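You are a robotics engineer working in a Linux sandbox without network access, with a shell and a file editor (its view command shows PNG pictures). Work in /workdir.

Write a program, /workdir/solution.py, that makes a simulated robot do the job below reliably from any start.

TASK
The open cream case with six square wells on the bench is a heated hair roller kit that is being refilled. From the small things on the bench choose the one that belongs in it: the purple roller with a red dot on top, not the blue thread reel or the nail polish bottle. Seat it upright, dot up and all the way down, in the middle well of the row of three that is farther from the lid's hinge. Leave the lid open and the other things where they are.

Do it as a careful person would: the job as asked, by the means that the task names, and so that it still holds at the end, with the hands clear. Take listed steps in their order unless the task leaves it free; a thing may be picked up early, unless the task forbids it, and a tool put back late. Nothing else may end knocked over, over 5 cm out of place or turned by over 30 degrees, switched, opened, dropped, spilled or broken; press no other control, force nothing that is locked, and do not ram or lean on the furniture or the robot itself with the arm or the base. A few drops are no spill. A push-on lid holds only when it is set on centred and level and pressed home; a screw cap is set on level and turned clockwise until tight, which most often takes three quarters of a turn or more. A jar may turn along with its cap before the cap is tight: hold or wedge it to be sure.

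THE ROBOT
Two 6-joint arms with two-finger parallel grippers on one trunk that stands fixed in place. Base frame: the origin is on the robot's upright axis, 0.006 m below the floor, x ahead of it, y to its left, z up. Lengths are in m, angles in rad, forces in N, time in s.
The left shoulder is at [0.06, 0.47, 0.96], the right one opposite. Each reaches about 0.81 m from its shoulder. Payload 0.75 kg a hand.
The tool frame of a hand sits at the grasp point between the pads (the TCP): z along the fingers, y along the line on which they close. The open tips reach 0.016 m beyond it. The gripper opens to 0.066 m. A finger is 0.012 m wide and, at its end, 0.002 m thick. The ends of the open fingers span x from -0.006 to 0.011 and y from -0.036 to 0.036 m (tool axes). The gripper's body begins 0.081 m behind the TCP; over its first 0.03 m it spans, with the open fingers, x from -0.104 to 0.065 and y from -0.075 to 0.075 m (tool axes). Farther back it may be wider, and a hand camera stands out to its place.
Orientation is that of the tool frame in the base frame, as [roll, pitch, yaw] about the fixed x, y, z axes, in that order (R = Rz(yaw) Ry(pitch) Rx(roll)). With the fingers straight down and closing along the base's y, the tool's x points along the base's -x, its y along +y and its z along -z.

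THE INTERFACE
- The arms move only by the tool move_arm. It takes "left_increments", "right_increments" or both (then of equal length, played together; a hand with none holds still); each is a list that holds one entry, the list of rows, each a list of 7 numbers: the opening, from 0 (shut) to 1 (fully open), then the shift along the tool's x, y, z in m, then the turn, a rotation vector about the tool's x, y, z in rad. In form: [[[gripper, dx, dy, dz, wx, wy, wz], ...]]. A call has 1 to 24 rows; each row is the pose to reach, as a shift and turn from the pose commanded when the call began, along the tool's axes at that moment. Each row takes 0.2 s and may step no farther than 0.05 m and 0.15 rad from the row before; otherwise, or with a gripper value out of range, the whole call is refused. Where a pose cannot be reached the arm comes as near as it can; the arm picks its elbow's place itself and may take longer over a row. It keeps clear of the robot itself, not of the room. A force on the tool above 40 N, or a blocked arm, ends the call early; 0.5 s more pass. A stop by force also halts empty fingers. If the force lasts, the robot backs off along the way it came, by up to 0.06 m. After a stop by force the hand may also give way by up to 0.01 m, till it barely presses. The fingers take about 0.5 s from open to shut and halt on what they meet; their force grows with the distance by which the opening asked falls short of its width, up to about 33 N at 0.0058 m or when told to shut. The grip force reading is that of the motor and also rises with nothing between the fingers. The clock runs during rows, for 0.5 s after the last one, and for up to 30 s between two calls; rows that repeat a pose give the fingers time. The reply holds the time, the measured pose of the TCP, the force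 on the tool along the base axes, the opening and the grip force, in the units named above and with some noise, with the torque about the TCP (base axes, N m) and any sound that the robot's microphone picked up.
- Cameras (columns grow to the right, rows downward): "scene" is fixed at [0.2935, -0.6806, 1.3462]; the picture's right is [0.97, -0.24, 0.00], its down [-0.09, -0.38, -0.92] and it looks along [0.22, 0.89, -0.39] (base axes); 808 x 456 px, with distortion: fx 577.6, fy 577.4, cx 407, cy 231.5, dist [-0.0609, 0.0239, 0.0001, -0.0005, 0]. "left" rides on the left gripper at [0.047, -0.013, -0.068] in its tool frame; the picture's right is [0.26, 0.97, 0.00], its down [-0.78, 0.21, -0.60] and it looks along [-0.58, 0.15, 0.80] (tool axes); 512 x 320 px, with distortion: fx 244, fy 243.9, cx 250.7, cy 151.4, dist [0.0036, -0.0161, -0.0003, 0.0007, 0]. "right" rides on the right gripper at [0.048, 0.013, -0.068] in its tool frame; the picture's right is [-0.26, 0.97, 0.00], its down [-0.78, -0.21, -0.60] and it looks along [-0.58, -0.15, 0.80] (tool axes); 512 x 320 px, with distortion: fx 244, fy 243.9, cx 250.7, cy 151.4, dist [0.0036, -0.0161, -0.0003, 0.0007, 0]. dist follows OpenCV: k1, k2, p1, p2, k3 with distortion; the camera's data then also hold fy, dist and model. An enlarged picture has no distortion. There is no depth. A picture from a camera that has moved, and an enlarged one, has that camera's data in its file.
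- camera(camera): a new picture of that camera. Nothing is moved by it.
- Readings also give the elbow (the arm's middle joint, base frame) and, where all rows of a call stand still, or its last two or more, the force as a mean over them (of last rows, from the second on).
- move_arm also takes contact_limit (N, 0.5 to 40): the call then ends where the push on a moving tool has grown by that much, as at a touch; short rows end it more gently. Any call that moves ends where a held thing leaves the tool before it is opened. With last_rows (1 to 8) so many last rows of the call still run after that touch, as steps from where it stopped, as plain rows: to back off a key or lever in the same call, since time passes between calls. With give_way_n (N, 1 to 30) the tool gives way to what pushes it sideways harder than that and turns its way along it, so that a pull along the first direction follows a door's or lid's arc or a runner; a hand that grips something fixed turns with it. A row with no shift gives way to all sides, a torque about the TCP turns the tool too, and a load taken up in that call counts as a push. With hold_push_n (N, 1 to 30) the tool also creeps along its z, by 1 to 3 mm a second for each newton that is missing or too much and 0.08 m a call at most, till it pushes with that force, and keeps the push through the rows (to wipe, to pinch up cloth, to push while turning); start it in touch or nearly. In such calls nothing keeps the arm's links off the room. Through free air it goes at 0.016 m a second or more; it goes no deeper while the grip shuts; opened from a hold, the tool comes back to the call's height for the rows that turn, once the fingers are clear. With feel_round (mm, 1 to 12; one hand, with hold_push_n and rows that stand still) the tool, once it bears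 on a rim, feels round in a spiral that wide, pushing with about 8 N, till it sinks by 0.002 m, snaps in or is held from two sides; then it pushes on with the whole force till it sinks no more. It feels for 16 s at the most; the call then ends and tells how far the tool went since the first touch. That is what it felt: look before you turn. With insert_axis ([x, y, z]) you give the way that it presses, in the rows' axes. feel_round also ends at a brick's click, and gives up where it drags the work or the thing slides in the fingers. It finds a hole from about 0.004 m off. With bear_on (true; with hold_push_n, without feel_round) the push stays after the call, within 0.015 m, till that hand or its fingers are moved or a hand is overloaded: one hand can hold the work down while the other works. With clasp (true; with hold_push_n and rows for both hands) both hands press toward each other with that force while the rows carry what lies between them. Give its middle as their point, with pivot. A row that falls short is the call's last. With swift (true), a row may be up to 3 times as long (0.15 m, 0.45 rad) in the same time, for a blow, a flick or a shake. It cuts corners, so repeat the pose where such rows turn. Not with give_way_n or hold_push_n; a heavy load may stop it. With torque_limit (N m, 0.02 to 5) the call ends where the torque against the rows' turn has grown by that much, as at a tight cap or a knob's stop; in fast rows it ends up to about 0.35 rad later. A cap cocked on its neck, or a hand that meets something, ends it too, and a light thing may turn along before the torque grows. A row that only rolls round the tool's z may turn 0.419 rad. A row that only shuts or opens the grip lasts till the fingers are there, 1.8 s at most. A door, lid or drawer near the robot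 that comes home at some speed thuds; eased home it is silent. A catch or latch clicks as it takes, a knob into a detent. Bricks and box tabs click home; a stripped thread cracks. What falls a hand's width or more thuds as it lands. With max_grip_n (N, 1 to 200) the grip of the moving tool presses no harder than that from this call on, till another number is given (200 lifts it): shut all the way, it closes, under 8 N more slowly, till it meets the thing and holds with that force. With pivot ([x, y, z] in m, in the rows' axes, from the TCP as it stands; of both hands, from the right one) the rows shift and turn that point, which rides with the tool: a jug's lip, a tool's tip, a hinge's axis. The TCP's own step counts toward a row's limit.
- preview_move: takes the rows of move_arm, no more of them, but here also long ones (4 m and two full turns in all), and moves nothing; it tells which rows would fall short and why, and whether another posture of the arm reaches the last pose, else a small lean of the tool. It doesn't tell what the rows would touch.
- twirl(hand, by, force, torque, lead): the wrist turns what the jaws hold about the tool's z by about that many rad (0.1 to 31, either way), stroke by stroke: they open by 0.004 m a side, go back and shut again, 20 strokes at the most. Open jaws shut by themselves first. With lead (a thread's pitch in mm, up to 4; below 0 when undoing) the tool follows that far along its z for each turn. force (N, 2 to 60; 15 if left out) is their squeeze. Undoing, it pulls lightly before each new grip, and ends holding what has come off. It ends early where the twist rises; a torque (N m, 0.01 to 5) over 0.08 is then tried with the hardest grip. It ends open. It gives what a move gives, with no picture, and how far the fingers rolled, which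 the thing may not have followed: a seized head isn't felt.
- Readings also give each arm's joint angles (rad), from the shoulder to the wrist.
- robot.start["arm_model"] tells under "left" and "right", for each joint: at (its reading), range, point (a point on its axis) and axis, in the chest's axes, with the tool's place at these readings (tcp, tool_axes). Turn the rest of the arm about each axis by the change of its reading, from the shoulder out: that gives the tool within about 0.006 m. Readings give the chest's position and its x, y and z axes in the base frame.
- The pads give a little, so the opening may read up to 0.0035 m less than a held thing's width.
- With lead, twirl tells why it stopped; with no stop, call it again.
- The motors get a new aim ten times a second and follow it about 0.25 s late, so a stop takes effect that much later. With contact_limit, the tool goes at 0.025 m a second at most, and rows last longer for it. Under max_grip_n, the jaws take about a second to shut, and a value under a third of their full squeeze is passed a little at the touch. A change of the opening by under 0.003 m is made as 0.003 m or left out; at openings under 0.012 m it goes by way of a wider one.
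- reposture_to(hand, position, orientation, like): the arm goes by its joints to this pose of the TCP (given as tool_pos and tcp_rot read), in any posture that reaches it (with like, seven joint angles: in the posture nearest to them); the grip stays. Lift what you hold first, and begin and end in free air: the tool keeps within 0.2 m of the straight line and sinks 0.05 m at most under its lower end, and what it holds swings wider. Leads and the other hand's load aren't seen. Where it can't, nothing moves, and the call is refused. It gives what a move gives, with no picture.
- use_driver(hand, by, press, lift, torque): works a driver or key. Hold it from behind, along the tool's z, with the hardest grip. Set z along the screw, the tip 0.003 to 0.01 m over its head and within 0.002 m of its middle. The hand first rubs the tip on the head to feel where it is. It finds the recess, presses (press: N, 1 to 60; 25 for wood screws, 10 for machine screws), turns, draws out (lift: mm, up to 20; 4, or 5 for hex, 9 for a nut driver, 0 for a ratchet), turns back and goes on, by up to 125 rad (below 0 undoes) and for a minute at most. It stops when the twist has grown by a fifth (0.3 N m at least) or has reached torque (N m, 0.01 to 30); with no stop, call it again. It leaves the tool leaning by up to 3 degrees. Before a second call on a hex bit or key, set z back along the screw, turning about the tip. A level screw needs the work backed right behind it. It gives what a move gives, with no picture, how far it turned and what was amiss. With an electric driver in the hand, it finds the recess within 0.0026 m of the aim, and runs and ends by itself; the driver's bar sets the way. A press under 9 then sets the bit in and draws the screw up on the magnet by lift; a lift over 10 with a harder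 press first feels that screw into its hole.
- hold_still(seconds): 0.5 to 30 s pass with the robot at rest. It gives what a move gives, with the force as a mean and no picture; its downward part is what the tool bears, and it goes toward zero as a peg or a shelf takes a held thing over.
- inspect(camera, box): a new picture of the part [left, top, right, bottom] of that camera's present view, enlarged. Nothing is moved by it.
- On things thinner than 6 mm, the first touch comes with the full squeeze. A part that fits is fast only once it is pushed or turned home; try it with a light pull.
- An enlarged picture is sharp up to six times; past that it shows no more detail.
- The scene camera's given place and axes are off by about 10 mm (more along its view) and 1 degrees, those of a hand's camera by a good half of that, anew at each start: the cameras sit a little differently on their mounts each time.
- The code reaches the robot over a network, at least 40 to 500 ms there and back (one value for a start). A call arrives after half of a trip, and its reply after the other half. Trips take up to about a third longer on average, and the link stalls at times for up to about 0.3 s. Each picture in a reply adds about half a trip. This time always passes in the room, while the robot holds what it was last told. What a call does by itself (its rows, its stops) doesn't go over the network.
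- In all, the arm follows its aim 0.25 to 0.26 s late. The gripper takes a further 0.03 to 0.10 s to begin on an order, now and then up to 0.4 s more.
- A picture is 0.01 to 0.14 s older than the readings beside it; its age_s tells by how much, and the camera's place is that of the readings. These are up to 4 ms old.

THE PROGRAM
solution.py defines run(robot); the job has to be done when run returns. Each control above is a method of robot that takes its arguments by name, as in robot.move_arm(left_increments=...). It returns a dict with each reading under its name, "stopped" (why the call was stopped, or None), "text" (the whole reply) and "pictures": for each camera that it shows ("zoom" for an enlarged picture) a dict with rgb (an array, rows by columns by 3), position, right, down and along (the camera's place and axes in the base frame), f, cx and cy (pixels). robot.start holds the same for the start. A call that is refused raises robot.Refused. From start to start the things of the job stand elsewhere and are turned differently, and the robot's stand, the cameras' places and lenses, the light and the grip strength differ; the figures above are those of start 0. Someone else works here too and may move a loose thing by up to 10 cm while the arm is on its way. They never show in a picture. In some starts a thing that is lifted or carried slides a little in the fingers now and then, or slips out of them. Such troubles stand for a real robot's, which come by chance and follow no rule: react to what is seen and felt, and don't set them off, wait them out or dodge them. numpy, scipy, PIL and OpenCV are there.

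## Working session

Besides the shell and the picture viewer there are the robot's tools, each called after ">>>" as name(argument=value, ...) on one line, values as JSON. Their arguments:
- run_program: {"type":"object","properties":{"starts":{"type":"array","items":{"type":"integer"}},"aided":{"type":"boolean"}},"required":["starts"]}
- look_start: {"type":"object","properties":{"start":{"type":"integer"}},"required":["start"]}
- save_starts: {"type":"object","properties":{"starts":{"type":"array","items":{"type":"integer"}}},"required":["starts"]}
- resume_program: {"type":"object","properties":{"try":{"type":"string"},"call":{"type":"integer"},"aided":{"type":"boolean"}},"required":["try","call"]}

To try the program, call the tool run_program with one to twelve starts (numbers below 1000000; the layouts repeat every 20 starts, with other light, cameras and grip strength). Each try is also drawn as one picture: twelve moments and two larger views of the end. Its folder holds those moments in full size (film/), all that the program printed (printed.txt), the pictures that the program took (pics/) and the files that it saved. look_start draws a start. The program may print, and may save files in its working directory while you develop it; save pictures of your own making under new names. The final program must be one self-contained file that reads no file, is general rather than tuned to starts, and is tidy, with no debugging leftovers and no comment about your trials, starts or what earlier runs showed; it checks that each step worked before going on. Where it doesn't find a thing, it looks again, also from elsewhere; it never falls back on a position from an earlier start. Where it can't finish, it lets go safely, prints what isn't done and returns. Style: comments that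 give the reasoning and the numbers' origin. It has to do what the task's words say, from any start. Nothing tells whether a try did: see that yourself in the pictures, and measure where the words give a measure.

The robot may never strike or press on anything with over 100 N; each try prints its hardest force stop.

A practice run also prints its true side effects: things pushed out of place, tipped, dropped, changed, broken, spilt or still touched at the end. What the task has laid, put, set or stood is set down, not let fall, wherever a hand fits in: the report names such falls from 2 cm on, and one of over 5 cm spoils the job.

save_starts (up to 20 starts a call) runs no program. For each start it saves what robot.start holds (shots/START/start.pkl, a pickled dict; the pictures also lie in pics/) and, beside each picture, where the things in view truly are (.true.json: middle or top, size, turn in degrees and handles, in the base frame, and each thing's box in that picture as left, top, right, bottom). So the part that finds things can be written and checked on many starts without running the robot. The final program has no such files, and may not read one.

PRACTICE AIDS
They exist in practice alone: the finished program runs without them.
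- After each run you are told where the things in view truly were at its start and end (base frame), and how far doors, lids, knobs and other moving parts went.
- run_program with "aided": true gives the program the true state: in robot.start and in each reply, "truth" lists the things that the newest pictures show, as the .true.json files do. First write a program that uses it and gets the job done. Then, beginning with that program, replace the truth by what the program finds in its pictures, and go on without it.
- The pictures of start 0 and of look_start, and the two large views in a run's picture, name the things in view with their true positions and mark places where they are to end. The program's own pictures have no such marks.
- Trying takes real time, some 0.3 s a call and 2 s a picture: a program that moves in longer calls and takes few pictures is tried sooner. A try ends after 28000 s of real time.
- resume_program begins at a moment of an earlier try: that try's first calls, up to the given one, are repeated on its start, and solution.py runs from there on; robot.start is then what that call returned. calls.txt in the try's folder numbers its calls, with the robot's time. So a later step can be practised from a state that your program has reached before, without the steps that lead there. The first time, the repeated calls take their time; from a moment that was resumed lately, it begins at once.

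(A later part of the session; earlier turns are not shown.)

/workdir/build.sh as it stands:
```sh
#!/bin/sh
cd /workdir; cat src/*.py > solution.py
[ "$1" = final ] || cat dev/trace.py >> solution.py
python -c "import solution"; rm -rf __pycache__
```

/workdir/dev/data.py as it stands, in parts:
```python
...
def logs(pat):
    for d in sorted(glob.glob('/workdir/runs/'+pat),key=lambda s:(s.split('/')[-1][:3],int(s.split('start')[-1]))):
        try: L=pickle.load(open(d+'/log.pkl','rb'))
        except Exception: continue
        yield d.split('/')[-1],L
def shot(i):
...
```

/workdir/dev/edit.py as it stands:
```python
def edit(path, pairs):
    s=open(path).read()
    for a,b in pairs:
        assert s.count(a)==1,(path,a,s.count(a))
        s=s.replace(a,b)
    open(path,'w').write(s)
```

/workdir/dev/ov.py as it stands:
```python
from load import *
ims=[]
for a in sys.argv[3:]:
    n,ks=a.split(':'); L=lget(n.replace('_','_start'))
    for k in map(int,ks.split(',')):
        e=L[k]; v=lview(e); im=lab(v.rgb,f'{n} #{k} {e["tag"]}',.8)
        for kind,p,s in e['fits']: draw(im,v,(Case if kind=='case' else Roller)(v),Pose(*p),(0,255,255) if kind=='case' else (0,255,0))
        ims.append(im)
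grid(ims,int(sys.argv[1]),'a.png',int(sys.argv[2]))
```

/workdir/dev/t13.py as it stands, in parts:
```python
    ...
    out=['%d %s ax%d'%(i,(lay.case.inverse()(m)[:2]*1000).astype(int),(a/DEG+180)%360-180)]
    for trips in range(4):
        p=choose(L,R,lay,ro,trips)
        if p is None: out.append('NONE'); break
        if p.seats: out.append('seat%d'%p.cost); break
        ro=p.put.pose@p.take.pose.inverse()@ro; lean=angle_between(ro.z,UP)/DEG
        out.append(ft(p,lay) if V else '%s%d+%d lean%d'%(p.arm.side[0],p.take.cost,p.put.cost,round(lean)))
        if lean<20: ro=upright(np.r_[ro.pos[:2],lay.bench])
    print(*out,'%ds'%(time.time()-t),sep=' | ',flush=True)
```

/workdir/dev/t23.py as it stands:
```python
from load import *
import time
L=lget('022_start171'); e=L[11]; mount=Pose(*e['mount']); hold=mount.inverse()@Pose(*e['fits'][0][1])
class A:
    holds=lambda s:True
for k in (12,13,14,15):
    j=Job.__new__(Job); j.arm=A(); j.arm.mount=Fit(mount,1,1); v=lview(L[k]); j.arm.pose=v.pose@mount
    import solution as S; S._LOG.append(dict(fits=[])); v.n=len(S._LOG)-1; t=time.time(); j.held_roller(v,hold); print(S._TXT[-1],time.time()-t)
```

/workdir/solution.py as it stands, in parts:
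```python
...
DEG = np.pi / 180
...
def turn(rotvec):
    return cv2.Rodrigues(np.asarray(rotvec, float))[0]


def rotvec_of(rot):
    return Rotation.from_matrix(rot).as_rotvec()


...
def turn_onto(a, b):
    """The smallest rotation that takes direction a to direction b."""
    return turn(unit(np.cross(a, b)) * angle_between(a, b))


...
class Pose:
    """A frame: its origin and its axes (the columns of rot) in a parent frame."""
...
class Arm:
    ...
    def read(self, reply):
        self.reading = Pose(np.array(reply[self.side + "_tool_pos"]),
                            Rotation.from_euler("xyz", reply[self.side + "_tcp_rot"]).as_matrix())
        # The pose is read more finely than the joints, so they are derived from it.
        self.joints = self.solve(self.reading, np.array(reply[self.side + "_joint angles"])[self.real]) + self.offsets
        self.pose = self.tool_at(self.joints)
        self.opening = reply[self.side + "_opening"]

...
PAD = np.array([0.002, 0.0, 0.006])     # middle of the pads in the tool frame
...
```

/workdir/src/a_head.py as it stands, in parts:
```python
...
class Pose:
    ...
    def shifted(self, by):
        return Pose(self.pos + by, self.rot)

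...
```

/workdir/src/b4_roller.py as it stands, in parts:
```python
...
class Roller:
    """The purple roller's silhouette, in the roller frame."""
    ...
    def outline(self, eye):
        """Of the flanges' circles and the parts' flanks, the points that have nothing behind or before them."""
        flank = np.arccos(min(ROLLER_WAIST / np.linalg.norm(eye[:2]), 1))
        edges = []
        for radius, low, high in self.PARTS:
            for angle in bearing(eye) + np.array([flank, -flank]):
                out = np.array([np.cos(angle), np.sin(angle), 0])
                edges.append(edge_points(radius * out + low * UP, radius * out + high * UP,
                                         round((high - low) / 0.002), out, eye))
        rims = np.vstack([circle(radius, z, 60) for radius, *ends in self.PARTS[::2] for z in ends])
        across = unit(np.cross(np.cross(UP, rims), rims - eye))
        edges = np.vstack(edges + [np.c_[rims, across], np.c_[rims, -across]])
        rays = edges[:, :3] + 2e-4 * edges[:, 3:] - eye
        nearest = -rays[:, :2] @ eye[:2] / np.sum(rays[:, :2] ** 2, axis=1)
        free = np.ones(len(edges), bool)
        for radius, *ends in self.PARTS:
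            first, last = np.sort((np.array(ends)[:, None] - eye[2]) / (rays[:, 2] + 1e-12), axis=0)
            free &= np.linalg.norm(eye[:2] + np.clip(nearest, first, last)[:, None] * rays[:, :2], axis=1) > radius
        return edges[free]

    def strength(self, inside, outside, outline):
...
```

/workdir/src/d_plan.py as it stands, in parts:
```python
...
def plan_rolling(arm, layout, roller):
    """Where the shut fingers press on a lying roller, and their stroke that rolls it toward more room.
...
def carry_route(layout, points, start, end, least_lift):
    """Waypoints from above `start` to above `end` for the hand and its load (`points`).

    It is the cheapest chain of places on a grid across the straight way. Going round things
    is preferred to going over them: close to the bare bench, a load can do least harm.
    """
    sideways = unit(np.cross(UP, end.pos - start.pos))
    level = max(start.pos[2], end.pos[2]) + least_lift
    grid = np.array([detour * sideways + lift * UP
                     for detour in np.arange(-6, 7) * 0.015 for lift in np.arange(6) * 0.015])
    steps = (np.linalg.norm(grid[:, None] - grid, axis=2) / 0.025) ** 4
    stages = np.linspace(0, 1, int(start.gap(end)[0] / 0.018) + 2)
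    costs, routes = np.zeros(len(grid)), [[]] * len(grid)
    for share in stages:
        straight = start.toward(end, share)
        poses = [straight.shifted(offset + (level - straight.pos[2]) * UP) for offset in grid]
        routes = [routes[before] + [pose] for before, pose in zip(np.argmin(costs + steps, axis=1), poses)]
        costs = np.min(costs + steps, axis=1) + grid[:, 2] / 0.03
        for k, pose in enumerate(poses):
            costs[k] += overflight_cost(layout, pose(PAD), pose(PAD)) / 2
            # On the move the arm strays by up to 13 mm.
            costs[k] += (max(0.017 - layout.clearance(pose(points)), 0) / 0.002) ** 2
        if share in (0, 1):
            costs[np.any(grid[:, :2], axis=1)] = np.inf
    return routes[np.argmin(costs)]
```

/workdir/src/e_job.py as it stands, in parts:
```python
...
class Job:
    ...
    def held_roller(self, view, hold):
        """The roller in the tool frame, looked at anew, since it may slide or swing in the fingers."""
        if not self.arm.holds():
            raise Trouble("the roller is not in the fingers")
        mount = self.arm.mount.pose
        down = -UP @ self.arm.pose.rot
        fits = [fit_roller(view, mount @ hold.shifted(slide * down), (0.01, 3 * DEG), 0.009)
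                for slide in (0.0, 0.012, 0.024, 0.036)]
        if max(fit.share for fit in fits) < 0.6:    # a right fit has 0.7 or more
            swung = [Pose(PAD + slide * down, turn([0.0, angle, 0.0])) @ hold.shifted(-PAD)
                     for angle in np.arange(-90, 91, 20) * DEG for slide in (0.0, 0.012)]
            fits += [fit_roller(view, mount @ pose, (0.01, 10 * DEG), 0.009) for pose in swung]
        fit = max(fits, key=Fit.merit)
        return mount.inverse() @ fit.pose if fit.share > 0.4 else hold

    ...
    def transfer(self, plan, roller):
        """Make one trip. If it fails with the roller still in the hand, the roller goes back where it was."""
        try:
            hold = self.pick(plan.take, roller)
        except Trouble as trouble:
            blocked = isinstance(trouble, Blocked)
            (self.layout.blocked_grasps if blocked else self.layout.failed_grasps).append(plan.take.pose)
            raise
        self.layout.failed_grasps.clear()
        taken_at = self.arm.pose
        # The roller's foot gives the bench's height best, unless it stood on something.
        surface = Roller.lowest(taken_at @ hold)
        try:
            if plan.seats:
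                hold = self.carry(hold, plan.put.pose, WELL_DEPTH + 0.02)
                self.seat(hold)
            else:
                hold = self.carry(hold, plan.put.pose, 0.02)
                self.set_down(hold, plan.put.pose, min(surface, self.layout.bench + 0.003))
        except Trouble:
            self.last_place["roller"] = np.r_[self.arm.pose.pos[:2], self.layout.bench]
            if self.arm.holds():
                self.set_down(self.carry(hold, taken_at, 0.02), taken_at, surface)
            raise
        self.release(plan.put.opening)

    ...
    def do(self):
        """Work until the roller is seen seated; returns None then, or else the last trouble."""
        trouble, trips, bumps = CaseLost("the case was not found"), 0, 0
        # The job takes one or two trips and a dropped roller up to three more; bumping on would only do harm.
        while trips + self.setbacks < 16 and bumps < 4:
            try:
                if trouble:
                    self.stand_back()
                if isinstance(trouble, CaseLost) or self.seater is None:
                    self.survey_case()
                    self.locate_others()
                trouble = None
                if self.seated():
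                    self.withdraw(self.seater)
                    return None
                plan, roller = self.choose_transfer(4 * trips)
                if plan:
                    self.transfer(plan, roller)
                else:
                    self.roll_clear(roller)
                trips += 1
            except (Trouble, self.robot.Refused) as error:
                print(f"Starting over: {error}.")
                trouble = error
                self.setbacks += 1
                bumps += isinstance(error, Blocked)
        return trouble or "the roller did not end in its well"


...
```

```bash
cd /workdir/dev && sed -i 's/    import solution as S.*/    t=time.time(); h=j.held_roller(v,hold); print(k,h is hold,(j.arm.pose@h).z.round(2),fit_roller(v,mount@h,(.01,.05)).share,time.time()-t)/' t23.py && python t23.py; python - <<'EOF'
from edit import edit
edit('t13.py',[("        if p is None: out.append('NONE'); break\n","""        if p is None:
            rs=[plan_rolling(a,lay,ro) for a in (L,R)]; out.append('roll l%.0f r%.0f'%(rs[0][0].cost,rs[1][0].cost))
            if min(r[0].cost for r in rs)==np.inf: break
            ro=ro.shifted(rs[0][1]); continue
"""),("range(4)","range(6)")])
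EOF
python t13.py 5 24 | grep roll; python ov.py 3 420 022_171:11,12,13
```

```text
12 False [ 0.2  0.1 -1. ] 0.9720914782452033 1.3702635765075684
13 False [ 0.1 -0.4  0.9] 0.9805312701891458 1.2712008953094482
15 [ -18 -124] ax0 | roll linf r4 | r29+104 lean90 | r19+36 lean15 | seat14 | 16s
15 [ -12 -143] ax-54 | roll linf r0 | r27+36 lean15 | seat13 | 10s
15 [  52 -129] ax-4 | roll linf r2 | r43+104 lean90 | r19+31 lean15 | r0+15 lean0 | seat3 | 18s
11 [  98 -121] ax-170 | roll linf r7 | r11+27 lean0 | seat9 | 8s
4 [ -74 -124] ax-39 | roll l13 r4 | r33+111 lean90 | r19+111 lean90 | r29+40 lean15 | r0+15 lean0 | seat3 | 27s
11 [ 147 -142] ax73 | roll linf r4 | roll linf rinf | 3sTraceback (most recent call last):
  File "/workdir/dev/t23.py", line 8, in <module>
    t=time.time(); h=j.held_roller(v,hold); print(k,h is hold,(j.arm.pose@h).z.round(2),fit_roller(v,mount@h,(.01,.05)).share,time.time()-t)
                     ~~~~~~~~~~~~~^^^^^^^^
  File "<string>", line 1341, in held_roller
  File "<string>", line 496, in fit_roller
  File "<string>", line 226, in fit_outline
  File "<string>", line 135, in sample
ValueError: cannot reshape array of size 0 into shape (0,2)
```

View /workdir/dev/a.png

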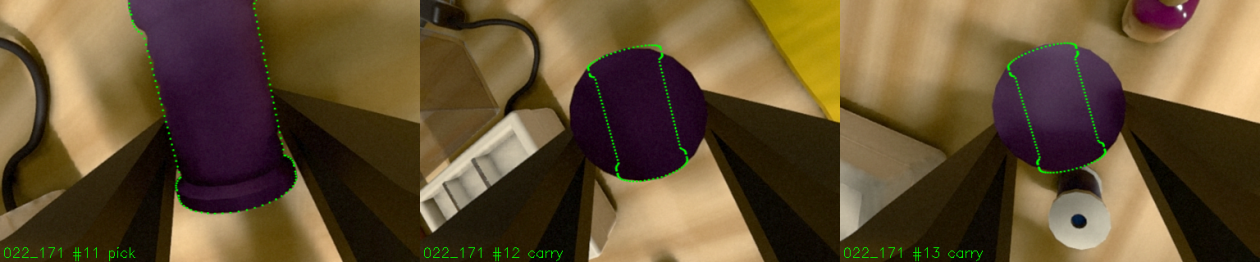

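```bash
cd /workdir && PYTHONPATH=dev python - <<'EOF'
from edit import edit
edit('src/b4_roller.py',[("        return edges[free]\n","        return edges[free] if free.any() else edges     # a stray fit may have the eye inside\n")])
edit('src/e_job.py',[
('''            swung = [Pose(PAD + slide * down, turn([0.0, angle, 0.0])) @ hold.shifted(-PAD)
                     for angle in np.arange(-90, 91, 20) * DEG for slide in (0.0, 0.012)]
''','''            to_hang = rotvec_of(turn_onto(hold(Roller.MIDDLE) - PAD, down))
            swung = [Pose(PAD + slide * down, turn(share * to_hang)) @ hold.shifted(-PAD)
                     for share in (0.2, 0.4, 0.6, 0.8, 1.0) for slide in (0.0, 0.012)]
'''),
('''        except Trouble:
            self.last_place''','''        except Exception:
            self.last_place'''),
('''            except (Trouble, self.robot.Refused) as error:
''','''            except (Trouble, self.robot.Refused, ValueError) as error:      # the last from a fit that ran away
''')])
EOF
./build.sh; cd dev; python t23.py; cd ..; cat dev/drop.py >> solution.py
```

```text
12 False [ 0.2  0.1 -1. ] 0.973313329270008 0.682938814163208
13 False [ 0.1 -0.2 -1. ] 0.9951083424270005 0.6691098213195801
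14 False [-0.  0. -1.] 0.9330431546415107 0.6816122531890869
15 False [ 0.   0.1 -1. ] 0.9960740622844714 0.6700963973999023
```

>>> run_program(starts=[180,184,188,190,191,195])

```text
start 180: the program ran to its end; ended at 110 s after 52 calls; force stops 0; side effects: none; picture: runs/023_start180/film.png
truly, at the start (base frame, m): hair roller middle [0.549, -0.137, 0.888], turned -27.0 degrees; roller set front middle well top [0.598, 0.079, 0.9], turned -94.0 degrees; thread reel middle [0.462, -0.023, 0.876], turned 176.0 degrees; roller set switch middle [0.553, 0.021, 0.881], turned to -0.0 degrees (shut 0.0, open 16.0); lid middle [0.455, -0.133, 0.906], turned 176.0 degrees; nail polish bottle middle [0.455, -0.133, 0.873], turned 176.0 degrees; heated roller set middle [0.629, 0.077, 0.885], turned -94.0 degrees; polishing brush middle [0.663, 0.29, 0.981], turned to 0.0 degrees (shut 0.0, open 360.0)
truly, at the end (base frame, m): hair roller middle [0.599, 0.077, 0.932], turned -36.0 degrees; roller set front middle well top [0.598, 0.079, 0.9], turned -94.0 degrees; lid middle [0.455, -0.133, 0.906], turned 176.0 degrees; nail polish bottle middle [0.455, -0.133, 0.873], turned 176.0 degrees; shoe polisher switch middle [0.593, 0.42, 0.955], turned to -0.0 degrees (shut 0.0, open 16.0); thread reel middle [0.462, -0.023, 0.876], turned 176.0 degrees; shoe duster middle [0.573, -0.277, 0.859], its own corners [[0.707, -0.211, 0.86], [0.45, -0.203, 0.859], [0.441, -0.335, 0.859], [0.698, -0.343, 0.861]], 100% lying open; polishing brush middle [0.663, 0.29, 0.981], turned to 0.0 degrees (shut 0.0, open 360.0); shoe polisher middle [0.667, 0.36, 0.972], turned -94.0 degrees; roller set switch middle [0.553, 0.021, 0.881], turned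 to -0.0 degrees (shut 0.0, open 16.0); heated roller set middle [0.629, 0.077, 0.885], turned -94.0 degrees
truly, parts that move: roller set switch turns from 0 (shut) to 16 (open) degrees: -0 at the start, -0 to -0 on the way, -0 at the end; polishing brush turns from 0 (shut) to 360 (open) degrees: 0 at the start, 0 to 0 on the way, 0 at the end; heated roller set lid turns from 0 (shut) to 100 (open) degrees: 88.6 at the start, 88.6 to 88.6 on the way, 88.6 at the end; shoe polisher switch turns from 0 (shut) to 16 (open) degrees: -0 at the start, -0 to -0 on the way, -0 at the end; locker three door turns from 0 (shut) to 88 (open) degrees: 0 at the start, 0 to 0 on the way, 0 at the end
Starting over: dropped on purpose at 9/12.
The roller is seated in the front middle well.

start 184: the program ran to its end; ended at 124 s after 74 calls; force stops 0; side effects: none; picture: runs/023_start184/film.png
truly, at the start (base frame, m): hair roller middle [0.595, -0.127, 0.884], turned -43.0 degrees; roller set front middle well top [0.572, 0.095, 0.896], turned -90.0 degrees; thread reel middle [0.442, -0.015, 0.872], turned -180.0 degrees; roller set switch middle [0.53, 0.035, 0.878], turned to -0.0 degrees (shut 0.0, open 16.0); lid middle [0.443, -0.125, 0.903], turned -180.0 degrees; nail polish bottle middle [0.443, -0.125, 0.869], turned -180.0 degrees; heated roller set middle [0.602, 0.095, 0.881], turned -90.0 degrees; polishing brush middle [0.622, 0.31, 0.977], turned to 0.0 degrees (shut 0.0, open 360.0)
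truly, at the end (base frame, m): hair roller middle [0.573, 0.094, 0.928], turned -31.0 degrees; roller set front middle well top [0.572, 0.095, 0.896], turned -90.0 degrees; lid middle [0.443, -0.125, 0.903], turned -180.0 degrees; nail polish bottle middle [0.443, -0.125, 0.869], turned -180.0 degrees; polishing brush middle [0.622, 0.31, 0.977], turned to 0.0 degrees (shut 0.0, open 360.0); thread reel middle [0.442, -0.015, 0.872], turned -180.0 degrees; shoe duster middle [0.57, -0.262, 0.855], its own corners [[0.699, -0.187, 0.857], [0.442, -0.196, 0.855], [0.443, -0.328, 0.856], [0.699, -0.319, 0.857]], 100% lying open; shoe polisher middle [0.621, 0.38, 0.969], turned -90.0 degrees; roller set switch middle [0.53, 0.035, 0.878], turned to -0.0 degrees (shut 0.0, open 16.0); heated roller set middle [0.602, 0.095, 0.881], turned -90.0 degrees
truly, parts that move: roller set switch turns from 0 (shut) to 16 (open) degrees: -0 at the start, -0 to -0 on the way, -0 at the end; polishing brush turns from 0 (shut) to 360 (open) degrees: 0 at the start, 0 to 0 on the way, 0 at the end; heated roller set lid turns from 0 (shut) to 100 (open) degrees: 91.4 at the start, 91.4 to 91.4 on the way, 91.4 at the end
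Starting over: dropped on purpose at 8/14.
The roller is seated in the front middle well.

start 188: the program ran to its end; ended at 124 s after 57 calls; force stops 0; side effects: none; picture: runs/023_start188/film.png
truly, at the start (base frame, m): hair roller middle [0.59, -0.112, 0.875], turned 164.0 degrees; roller set front middle well top [0.542, 0.125, 0.887], turned -85.0 degrees; thread reel middle [0.422, 0.004, 0.863], turned -175.0 degrees; roller set switch middle [0.505, 0.061, 0.869], turned to -0.0 degrees (shut 0.0, open 16.0); heated roller set middle [0.572, 0.127, 0.872], turned -85.0 degrees; polishing brush middle [0.573, 0.343, 0.968], turned to 0.0 degrees (shut 0.0, open 360.0); lid middle [0.432, -0.106, 0.893], turned -175.0 degrees; nail polish bottle middle [0.432, -0.106, 0.86], turned -175.0 degrees; shoe polisher switch middle [0.485, 0.461, 0.943], turned to -0.0 degrees (shut 0.0, open 16.0); heated roller set lid middle [0.703, 0.139, 0.966], turned to 100.0 degrees (shut 0.0, open 100.0); shoe polisher middle [0.567, 0.413, 0.96], turned -85.0 degrees
truly, at the end (base frame, m): hair roller middle [0.541, 0.127, 0.919], turned -164.0 degrees; roller set front middle well top [0.542, 0.125, 0.887], turned -85.0 degrees; lid middle [0.432, -0.106, 0.893], turned -175.0 degrees; polishing brush middle [0.573, 0.343, 0.968], turned to 0.0 degrees (shut 0.0, open 360.0); nail polish bottle middle [0.432, -0.106, 0.86], turned -175.0 degrees; shoe polisher middle [0.567, 0.413, 0.96], turned -85.0 degrees; thread reel middle [0.422, 0.004, 0.863], turned -175.0 degrees; roller set switch middle [0.505, 0.061, 0.869], turned to -0.0 degrees (shut 0.0, open 16.0); heated roller set middle [0.572, 0.127, 0.872], turned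 -85.0 degrees; shoe duster middle [0.57, -0.231, 0.846], its own corners [[0.693, -0.146, 0.848], [0.437, -0.176, 0.846], [0.448, -0.308, 0.846], [0.704, -0.277, 0.848]], 100% lying open; heated roller set lid middle [0.703, 0.139, 0.966], turned to 100.0 degrees (shut 0.0, open 100.0)
truly, parts that move: roller set switch turns from 0 (shut) to 16 (open) degrees: -0 at the start, -0 to -0 on the way, -0 at the end; polishing brush turns from 0 (shut) to 360 (open) degrees: 0 at the start, 0 to 0 on the way, 0 at the end; shoe polisher switch turns from 0 (shut) to 16 (open) degrees: -0 at the start, -0 to -0 on the way, -0 at the end; heated roller set lid turns from 0 (shut) to 100 (open) degrees: 100 at the start, 100 to 100 on the way, 100 at the end; valet bench left top drawer slides from 0 (shut) to 320 (open) mm: 0 at the start, 0 to 0 on the way, 0 at the end
Starting over: dropped on purpose at 8/9.
The roller is seated in the front middle well.

start 190: the program ran to its end; ended at 116 s after 59 calls; force stops 0; side effects: none; picture: runs/023_start190/film.png
truly, at the start (base frame, m): hair roller middle [0.622, -0.095, 0.873], turned -131.0 degrees; roller set front middle well top [0.51, 0.091, 0.885], turned -88.0 degrees; thread reel middle [0.385, -0.024, 0.861], turned -178.0 degrees; roller set switch middle [0.471, 0.029, 0.867], turned to -0.0 degrees (shut 0.0, open 16.0); lid middle [0.39, -0.134, 0.891], turned -178.0 degrees; heated roller set middle [0.541, 0.092, 0.87], turned -88.0 degrees; polishing brush middle [0.552, 0.308, 0.966], turned to 0.0 degrees (shut 0.0, open 360.0); nail polish bottle middle [0.39, -0.134, 0.858], turned -178.0 degrees; heated roller set lid middle [0.669, 0.097, 0.967], turned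 to 97.3 degrees (shut 0.0, open 100.0); shoe polisher middle [0.55, 0.378, 0.958], turned -88.0 degrees
truly, at the end (base frame, m): hair roller middle [0.511, 0.089, 0.917], turned 150.0 degrees; roller set front middle well top [0.51, 0.091, 0.885], turned -88.0 degrees; lid middle [0.39, -0.134, 0.891], turned -178.0 degrees; nail polish bottle middle [0.39, -0.134, 0.858], turned -178.0 degrees; polishing brush middle [0.552, 0.308, 0.966], turned to 0.0 degrees (shut 0.0, open 360.0); shoe polisher middle [0.55, 0.378, 0.958], turned -88.0 degrees; thread reel middle [0.385, -0.024, 0.861], turned -178.0 degrees; shoe duster middle [0.522, -0.266, 0.844], its own corners [[0.648, -0.186, 0.846], [0.392, -0.204, 0.844], [0.397, -0.336, 0.844], [0.653, -0.318, 0.846]], 100% lying open; roller set switch middle [0.471, 0.029, 0.867], turned to -0.0 degrees (shut 0.0, open 16.0); heated roller set middle [0.541, 0.092, 0.87], turned -88.0 degrees; heated roller set lid middle [0.669, 0.097, 0.967], turned to 97.4 degrees (shut 0.0, open 100.0); valet bench left top drawer middle [0.456, 0.471, 0.698], slid to 0.0 (shut 0.0, open 0.32)
truly, parts that move: roller set switch turns from 0 (shut) to 16 (open) degrees: -0 at the start, -0 to -0 on the way, -0 at the end; polishing brush turns from 0 (shut) to 360 (open) degrees: 0 at the start, 0 to 0 on the way, 0 at the end; heated roller set lid turns from 0 (shut) to 100 (open) degrees: 97.3 at the start, 97.3 to 97.4 on the way, 97.4 at the end; valet bench left top drawer slides from 0 (shut) to 320 (open) mm: 0 at the start, 0 to 0 on the way, 0 at the end; shoe polisher switch turns from 0 (shut) to 16 (open) degrees: -0 at the start, -0 to -0 on the way, -0 at the end; valet bench right door turns from 0 (shut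) to 100 (open) degrees: 0 at the start, 0 to 0 on the way, 0 at the end
Starting over: dropped on purpose at 14/16.
The roller is seated in the front middle well.

start 191: the program ran to its end; ended at 103 s after 61 calls; force stops 0; side effects: none; picture: runs/023_start191/film.png
truly, at the start (base frame, m): hair roller middle [0.664, -0.065, 0.884], turned -13.0 degrees; roller set front middle well top [0.509, 0.086, 0.896], turned -86.0 degrees; lid middle [0.395, -0.142, 0.902], turned -176.0 degrees; nail polish bottle middle [0.395, -0.142, 0.869], turned -176.0 degrees; thread reel middle [0.387, -0.032, 0.872], turned -176.0 degrees; roller set switch middle [0.471, 0.023, 0.878], turned to -0.0 degrees (shut 0.0, open 16.0); heated roller set middle [0.54, 0.088, 0.881], turned -86.0 degrees; polishing brush middle [0.545, 0.304, 0.977], turned to 0.0 degrees (shut 0.0, open 360.0); shoe duster middle [0.531, -0.27, 0.855], its own corners [[0.655, -0.187, 0.857], [0.399, -0.212, 0.855], [0.408, -0.344, 0.855], [0.663, -0.319, 0.857]], 100% lying open; heated roller set lid middle [0.664, 0.096, 0.981], turned to 93.9 degrees (shut 0.0, open 100.0); shoe polisher middle [0.541, 0.374, 0.968], turned -86.0 degrees
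truly, at the end (base frame, m): hair roller middle [0.509, 0.086, 0.928], turned 1.0 degrees; roller set front middle well top [0.509, 0.086, 0.896], turned -86.0 degrees; lid middle [0.395, -0.142, 0.902], turned -176.0 degrees; polishing brush middle [0.545, 0.304, 0.977], turned to 0.0 degrees (shut 0.0, open 360.0); nail polish bottle middle [0.395, -0.142, 0.869], turned -176.0 degrees; shoe polisher middle [0.541, 0.374, 0.968], turned -86.0 degrees; thread reel middle [0.387, -0.032, 0.872], turned -176.0 degrees; shoe duster middle [0.531, -0.27, 0.855], its own corners [[0.655, -0.187, 0.857], [0.399, -0.212, 0.855], [0.408, -0.344, 0.855], [0.663, -0.319, 0.857]], 100% lying open; heated roller set middle [0.54, 0.088, 0.881], turned -86.0 degrees; roller set switch middle [0.471, 0.023, 0.878], turned to -0.0 degrees (shut 0.0, open 16.0); heated roller set lid middle [0.664, 0.096, 0.981], turned to 94.0 degrees (shut 0.0, open 100.0); locker two door middle [0.541, 0.333, 1.435], turned to 0.0 degrees (shut 0.0, open 88.0)
truly, parts that move: roller set switch turns from 0 (shut) to 16 (open) degrees: -0 at the start, -0 to -0 on the way, -0 at the end; polishing brush turns from 0 (shut) to 360 (open) degrees: 0 at the start, 0 to 0 on the way, 0 at the end; heated roller set lid turns from 0 (shut) to 100 (open) degrees: 93.9 at the start, 93.9 to 94 on the way, 94 at the end; locker two door turns from 0 (shut) to 88 (open) degrees: 0 at the start, 0 to 0 on the way, 0 at the end; shoe polisher switch turns from 0 (shut) to 16 (open) degrees: -0 at the start, -0 to -0 on the way, -0 at the end; valet bench left top drawer slides from 0 (shut) to 320 (open) mm: 0 at the start, 0 to 0 on the way, 0 at the end
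Starting over: dropped on purpose at 5/17.
Starting over: the roller is no longer where it was.
The roller is seated in the front middle well.

start 195: the program ran to its end; ended at 128 s after 70 calls; force stops 0; side effects: none; picture: runs/023_start195/film.png
truly, at the start (base frame, m): hair roller middle [0.691, -0.076, 0.886], turned -11.0 degrees; roller set front middle well top [0.565, 0.09, 0.898], turned -94.0 degrees; lid middle [0.421, -0.121, 0.904], turned 176.0 degrees; nail polish bottle middle [0.421, -0.121, 0.871], turned 176.0 degrees; thread reel middle [0.429, -0.011, 0.874], turned 176.0 degrees; roller set switch middle [0.519, 0.033, 0.88], turned to -0.0 degrees (shut 0.0, open 16.0); heated roller set middle [0.596, 0.088, 0.883], turned -94.0 degrees; shoe duster middle [0.539, -0.266, 0.857], its own corners [[0.673, -0.2, 0.859], [0.416, -0.191, 0.857], [0.407, -0.323, 0.857], [0.664, -0.332, 0.859]], 100% lying open; polishing brush middle [0.63, 0.301, 0.979], turned to 0.0 degrees (shut 0.0, open 360.0)
truly, at the end (base frame, m): hair roller middle [0.567, 0.089, 0.93], turned 23.0 degrees; roller set front middle well top [0.565, 0.09, 0.898], turned -94.0 degrees; lid middle [0.421, -0.121, 0.904], turned 176.0 degrees; nail polish bottle middle [0.421, -0.121, 0.871], turned 176.0 degrees; shoe polisher switch middle [0.561, 0.431, 0.954], turned to -0.0 degrees (shut 0.0, open 16.0); polishing brush middle [0.63, 0.301, 0.979], turned to 0.0 degrees (shut 0.0, open 360.0); shoe duster middle [0.539, -0.266, 0.857], its own corners [[0.673, -0.2, 0.859], [0.416, -0.191, 0.857], [0.407, -0.323, 0.857], [0.664, -0.332, 0.859]], 100% lying open; thread reel middle [0.429, -0.011, 0.874], turned 176.0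 degrees; shoe polisher middle [0.635, 0.371, 0.971], turned -94.0 degrees; roller set switch middle [0.519, 0.033, 0.88], turned to -0.0 degrees (shut 0.0, open 16.0); heated roller set middle [0.596, 0.088, 0.883], turned -94.0 degrees
truly, parts that move: roller set switch turns from 0 (shut) to 16 (open) degrees: -0 at the start, -0 to -0 on the way, -0 at the end; polishing brush turns from 0 (shut) to 360 (open) degrees: 0 at the start, 0 to 0 on the way, 0 at the end; heated roller set lid turns from 0 (shut) to 100 (open) degrees: 95.8 at the start, 95.8 to 95.9 on the way, 95.9 at the end; shoe polisher switch turns from 0 (shut) to 16 (open) degrees: -0 at the start, -0 to -0 on the way, -0 at the end; locker three door turns from 0 (shut) to 88 (open) degrees: 0 at the start, 0 to 0 on the way, 0 at the end
Starting over: dropped on purpose at 3/16.
The roller is seated in the front middle well.
```

```bash
cd /workdir && ./build.sh; cat dev/resume.py >> solution.py
```

```text
(no output)
```

>>> resume_program(try="018_start170", call=26)

```text
start 170: the program ran to its end; ended at 259 s after 99 calls; force stops 0; side effects: none; picture: runs/024_start170/film.png
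truly, at the start (base frame, m): hair roller middle [0.622, -0.095, 0.873], turned -131.0 degrees; roller set front middle well top [0.51, 0.091, 0.885], turned -88.0 degrees; lid middle [0.39, -0.134, 0.891], turned -178.0 degrees; nail polish bottle middle [0.39, -0.134, 0.858], turned -178.0 degrees; thread reel middle [0.385, -0.024, 0.861], turned -178.0 degrees; roller set switch middle [0.471, 0.029, 0.867], turned to -0.0 degrees (shut 0.0, open 16.0); polishing brush middle [0.552, 0.308, 0.966], turned to 0.0 degrees (shut 0.0, open 360.0); heated roller set middle [0.541, 0.092, 0.87], turned -88.0 degrees; shoe duster middle [0.522, -0.266, 0.844], its own corners [[0.648, -0.186, 0.846], [0.392, -0.204, 0.844], [0.397, -0.336, 0.844], [0.653, -0.318, 0.846]], 100% lying open; shoe polisher middle [0.55, 0.378, 0.958], turned -88.0 degrees; heated roller set lid middle [0.669, 0.097, 0.967], turned to 97.3 degrees (shut 0.0, open 100.0); locker three door middle [0.559, 0.077, 1.425], turned to 0.0 degrees (shut 0.0, open 88.0)
truly, at the end (base frame, m): hair roller middle [0.509, 0.089, 0.917], turned 18.0 degrees; roller set front middle well top [0.51, 0.091, 0.885], turned -88.0 degrees; lid middle [0.39, -0.134, 0.891], turned -178.0 degrees; nail polish bottle middle [0.39, -0.134, 0.858], turned -178.0 degrees; polishing brush middle [0.552, 0.308, 0.966], turned to 0.0 degrees (shut 0.0, open 360.0); shoe polisher middle [0.55, 0.378, 0.958], turned -88.0 degrees; thread reel middle [0.385, -0.024, 0.861], turned -178.0 degrees; shoe duster middle [0.523, -0.266, 0.844], its own corners [[0.648, -0.186, 0.846], [0.395, -0.204, 0.844], [0.397, -0.336, 0.844], [0.654, -0.318, 0.846]], 100% lying open; heated roller set middle [0.541, 0.092,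 0.87], turned -88.0 degrees; roller set switch middle [0.471, 0.029, 0.867], turned to -0.0 degrees (shut 0.0, open 16.0); heated roller set lid middle [0.669, 0.097, 0.967], turned to 97.4 degrees (shut 0.0, open 100.0); valet bench left top drawer middle [0.456, 0.471, 0.698], slid to 0.0 (shut 0.0, open 0.32); locker two door middle [0.549, 0.337, 1.425], turned to 0.0 degrees (shut 0.0, open 88.0)
truly, parts that move: roller set switch turns from 0 (shut) to 16 (open) degrees: -0 at the start, -0 to -0 on the way, -0 at the end; polishing brush turns from 0 (shut) to 360 (open) degrees: 0 at the start, 0 to 0 on the way, 0 at the end; heated roller set lid turns from 0 (shut) to 100 (open) degrees: 97.3 at the start, 97.3 to 97.4 on the way, 97.4 at the end; locker three door turns from 0 (shut) to 88 (open) degrees: 0 at the start, 0 to 0 on the way, 0 at the end; shoe polisher switch turns from 0 (shut) to 16 (open) degrees: -0 at the start, -0 to -0 on the way, -0 at the end; valet bench left top drawer slides from 0 (shut) to 320 (open) mm: 0 at the start, 0 to 0 on the way, 0 at the end; locker two door turns from 0 (shut) to 88 (open) degrees: 0 at the start, 0 to 0 on the way, 0 at the end; valet bench right door turns from 0 (shut) to 100 (open) degrees: 0 at the start, 0 to 0 on the way, 0 at the end
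The roller is seated in the front middle well.
```

>>> resume_program(try="018_start171", call=25)

```text
start 171: the program ran to its end; ended at 227 s after 100 calls; force stops 0; side effects: none; picture: runs/025_start171/film.png
truly, at the start (base frame, m): hair roller middle [0.664, -0.065, 0.884], turned -13.0 degrees; roller set front middle well top [0.509, 0.086, 0.896], turned -86.0 degrees; lid middle [0.395, -0.142, 0.902], turned -176.0 degrees; nail polish bottle middle [0.395, -0.142, 0.869], turned -176.0 degrees; thread reel middle [0.387, -0.032, 0.872], turned -176.0 degrees; roller set switch middle [0.471, 0.023, 0.878], turned to -0.0 degrees (shut 0.0, open 16.0); heated roller set middle [0.54, 0.088, 0.881], turned -86.0 degrees; polishing brush middle [0.545, 0.304, 0.977], turned to 0.0 degrees (shut 0.0, open 360.0); shoe duster middle [0.531, -0.27, 0.855], its own corners [[0.655, -0.187, 0.857], [0.399, -0.212, 0.855], [0.408, -0.344, 0.855], [0.663, -0.319, 0.857]], 100% lying open; shoe polisher switch middle [0.46, 0.423, 0.952], turned to -0.0 degrees (shut 0.0, open 16.0); heated roller set lid middle [0.664, 0.096, 0.981], turned to 93.9 degrees (shut 0.0, open 100.0); shoe polisher middle [0.541, 0.374, 0.968], turned -86.0 degrees
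truly, at the end (base frame, m): hair roller middle [0.51, 0.084, 0.928], turned -47.0 degrees; roller set front middle well top [0.509, 0.086, 0.896], turned -86.0 degrees; lid middle [0.395, -0.142, 0.902], turned -176.0 degrees; shoe polisher switch middle [0.46, 0.423, 0.952], turned to -0.0 degrees (shut 0.0, open 16.0); polishing brush middle [0.545, 0.304, 0.977], turned to 0.0 degrees (shut 0.0, open 360.0); nail polish bottle middle [0.395, -0.142, 0.869], turned -176.0 degrees; shoe polisher middle [0.541, 0.374, 0.968], turned -86.0 degrees; thread reel middle [0.387, -0.032, 0.872], turned -176.0 degrees; shoe duster middle [0.531, -0.27, 0.855], its own corners [[0.655, -0.187, 0.856], [0.399, -0.212, 0.855], [0.408, -0.344, 0.855], [0.663, -0.319, 0.857]], 100% lying open; heated roller set middle [0.54, 0.088, 0.881], turned -86.0 degrees; roller set switch middle [0.471, 0.023, 0.878], turned to -0.0 degrees (shut 0.0, open 16.0); heated roller set lid middle [0.664, 0.096, 0.981], turned to 94.0 degrees (shut 0.0, open 100.0); valet bench left top drawer middle [0.445, 0.464, 0.709], slid to 0.0 (shut 0.0, open 0.32); locker two door middle [0.541, 0.333, 1.435], turned to 0.0 degrees (shut 0.0, open 88.0)
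truly, parts that move: roller set switch turns from 0 (shut) to 16 (open) degrees: -0 at the start, -0 to -0 on the way, -0 at the end; polishing brush turns from 0 (shut) to 360 (open) degrees: 0 at the start, 0 to 0 on the way, 0 at the end; shoe polisher switch turns from 0 (shut) to 16 (open) degrees: -0 at the start, -0 to -0 on the way, -0 at the end; heated roller set lid turns from 0 (shut) to 100 (open) degrees: 93.9 at the start, 93.9 to 94 on the way, 94 at the end; valet bench left top drawer slides from 0 (shut) to 320 (open) mm: 0 at the start, 0 to 0 on the way, 0 at the end; locker two door turns from 0 (shut) to 88 (open) degrees: 0 at the start, 0 to 0 on the way, 0 at the end; locker four door turns from 0 (shut) to 88 (open) degrees: 0 at the start, 0 to 0 on the way, 0 at the end; locker three door turns from 0 (shut) to 88 (open) degrees: 0 at the start, 0 to 0 on the way, 0 at the end
The roller is seated in the front middle well.
```

```bash
cd /workdir && for d in runs/02[45]*; do echo == $d; grep -n -E "PLAN|^!" $d/trace.txt | cut -c1-70 | head -16; done
```

```text
== runs/024_start170
27:PLAN none
39:PLAN right bench 26.8+91.0 t31 0.056 [477 -99 856] {'reel': [387, -
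70:PLAN right bench 10.9+25.9 t22 0.066 [ 478 -105 878] {'reel': [387,
94:PLAN left seats 6.3+2.0 t45 0.066 [511 90 932] {'reel': [390, -28],
== runs/025_start171
20:PLAN none
36:PLAN right bench 35.7+96.2 t41 0.056 [477 -88 869] {'reel': [388, -
73:PLAN right bench 12.2+33.2 t10 0.066 [476 -92 895] {'reel': [385, -
97:PLAN left seats 5.4+5.1 t49 0.066 [504 88 945] {'reel': [385, -33],
```

```bash
cd /workdir && cat build.sh && ./build.sh final && wc -l solution.py && awk 'length>120{print FILENAME": "FNR}' solution.py; python3 -c "import ast;ast.parse(open('solution.py').read());print('ok')"; grep -n -i -E "trial|start [0-9]|earlier run|debug|truth|open\(|imwrite|pickle|TODO" solution.py
```

```text
#!/bin/sh
cd /workdir; cat src/*.py > solution.py
[ "$1" = final ] || cat dev/trace.py >> solution.py
python -c "import solution"; rm -rf __pycache__
1543 solution.py
ok
```

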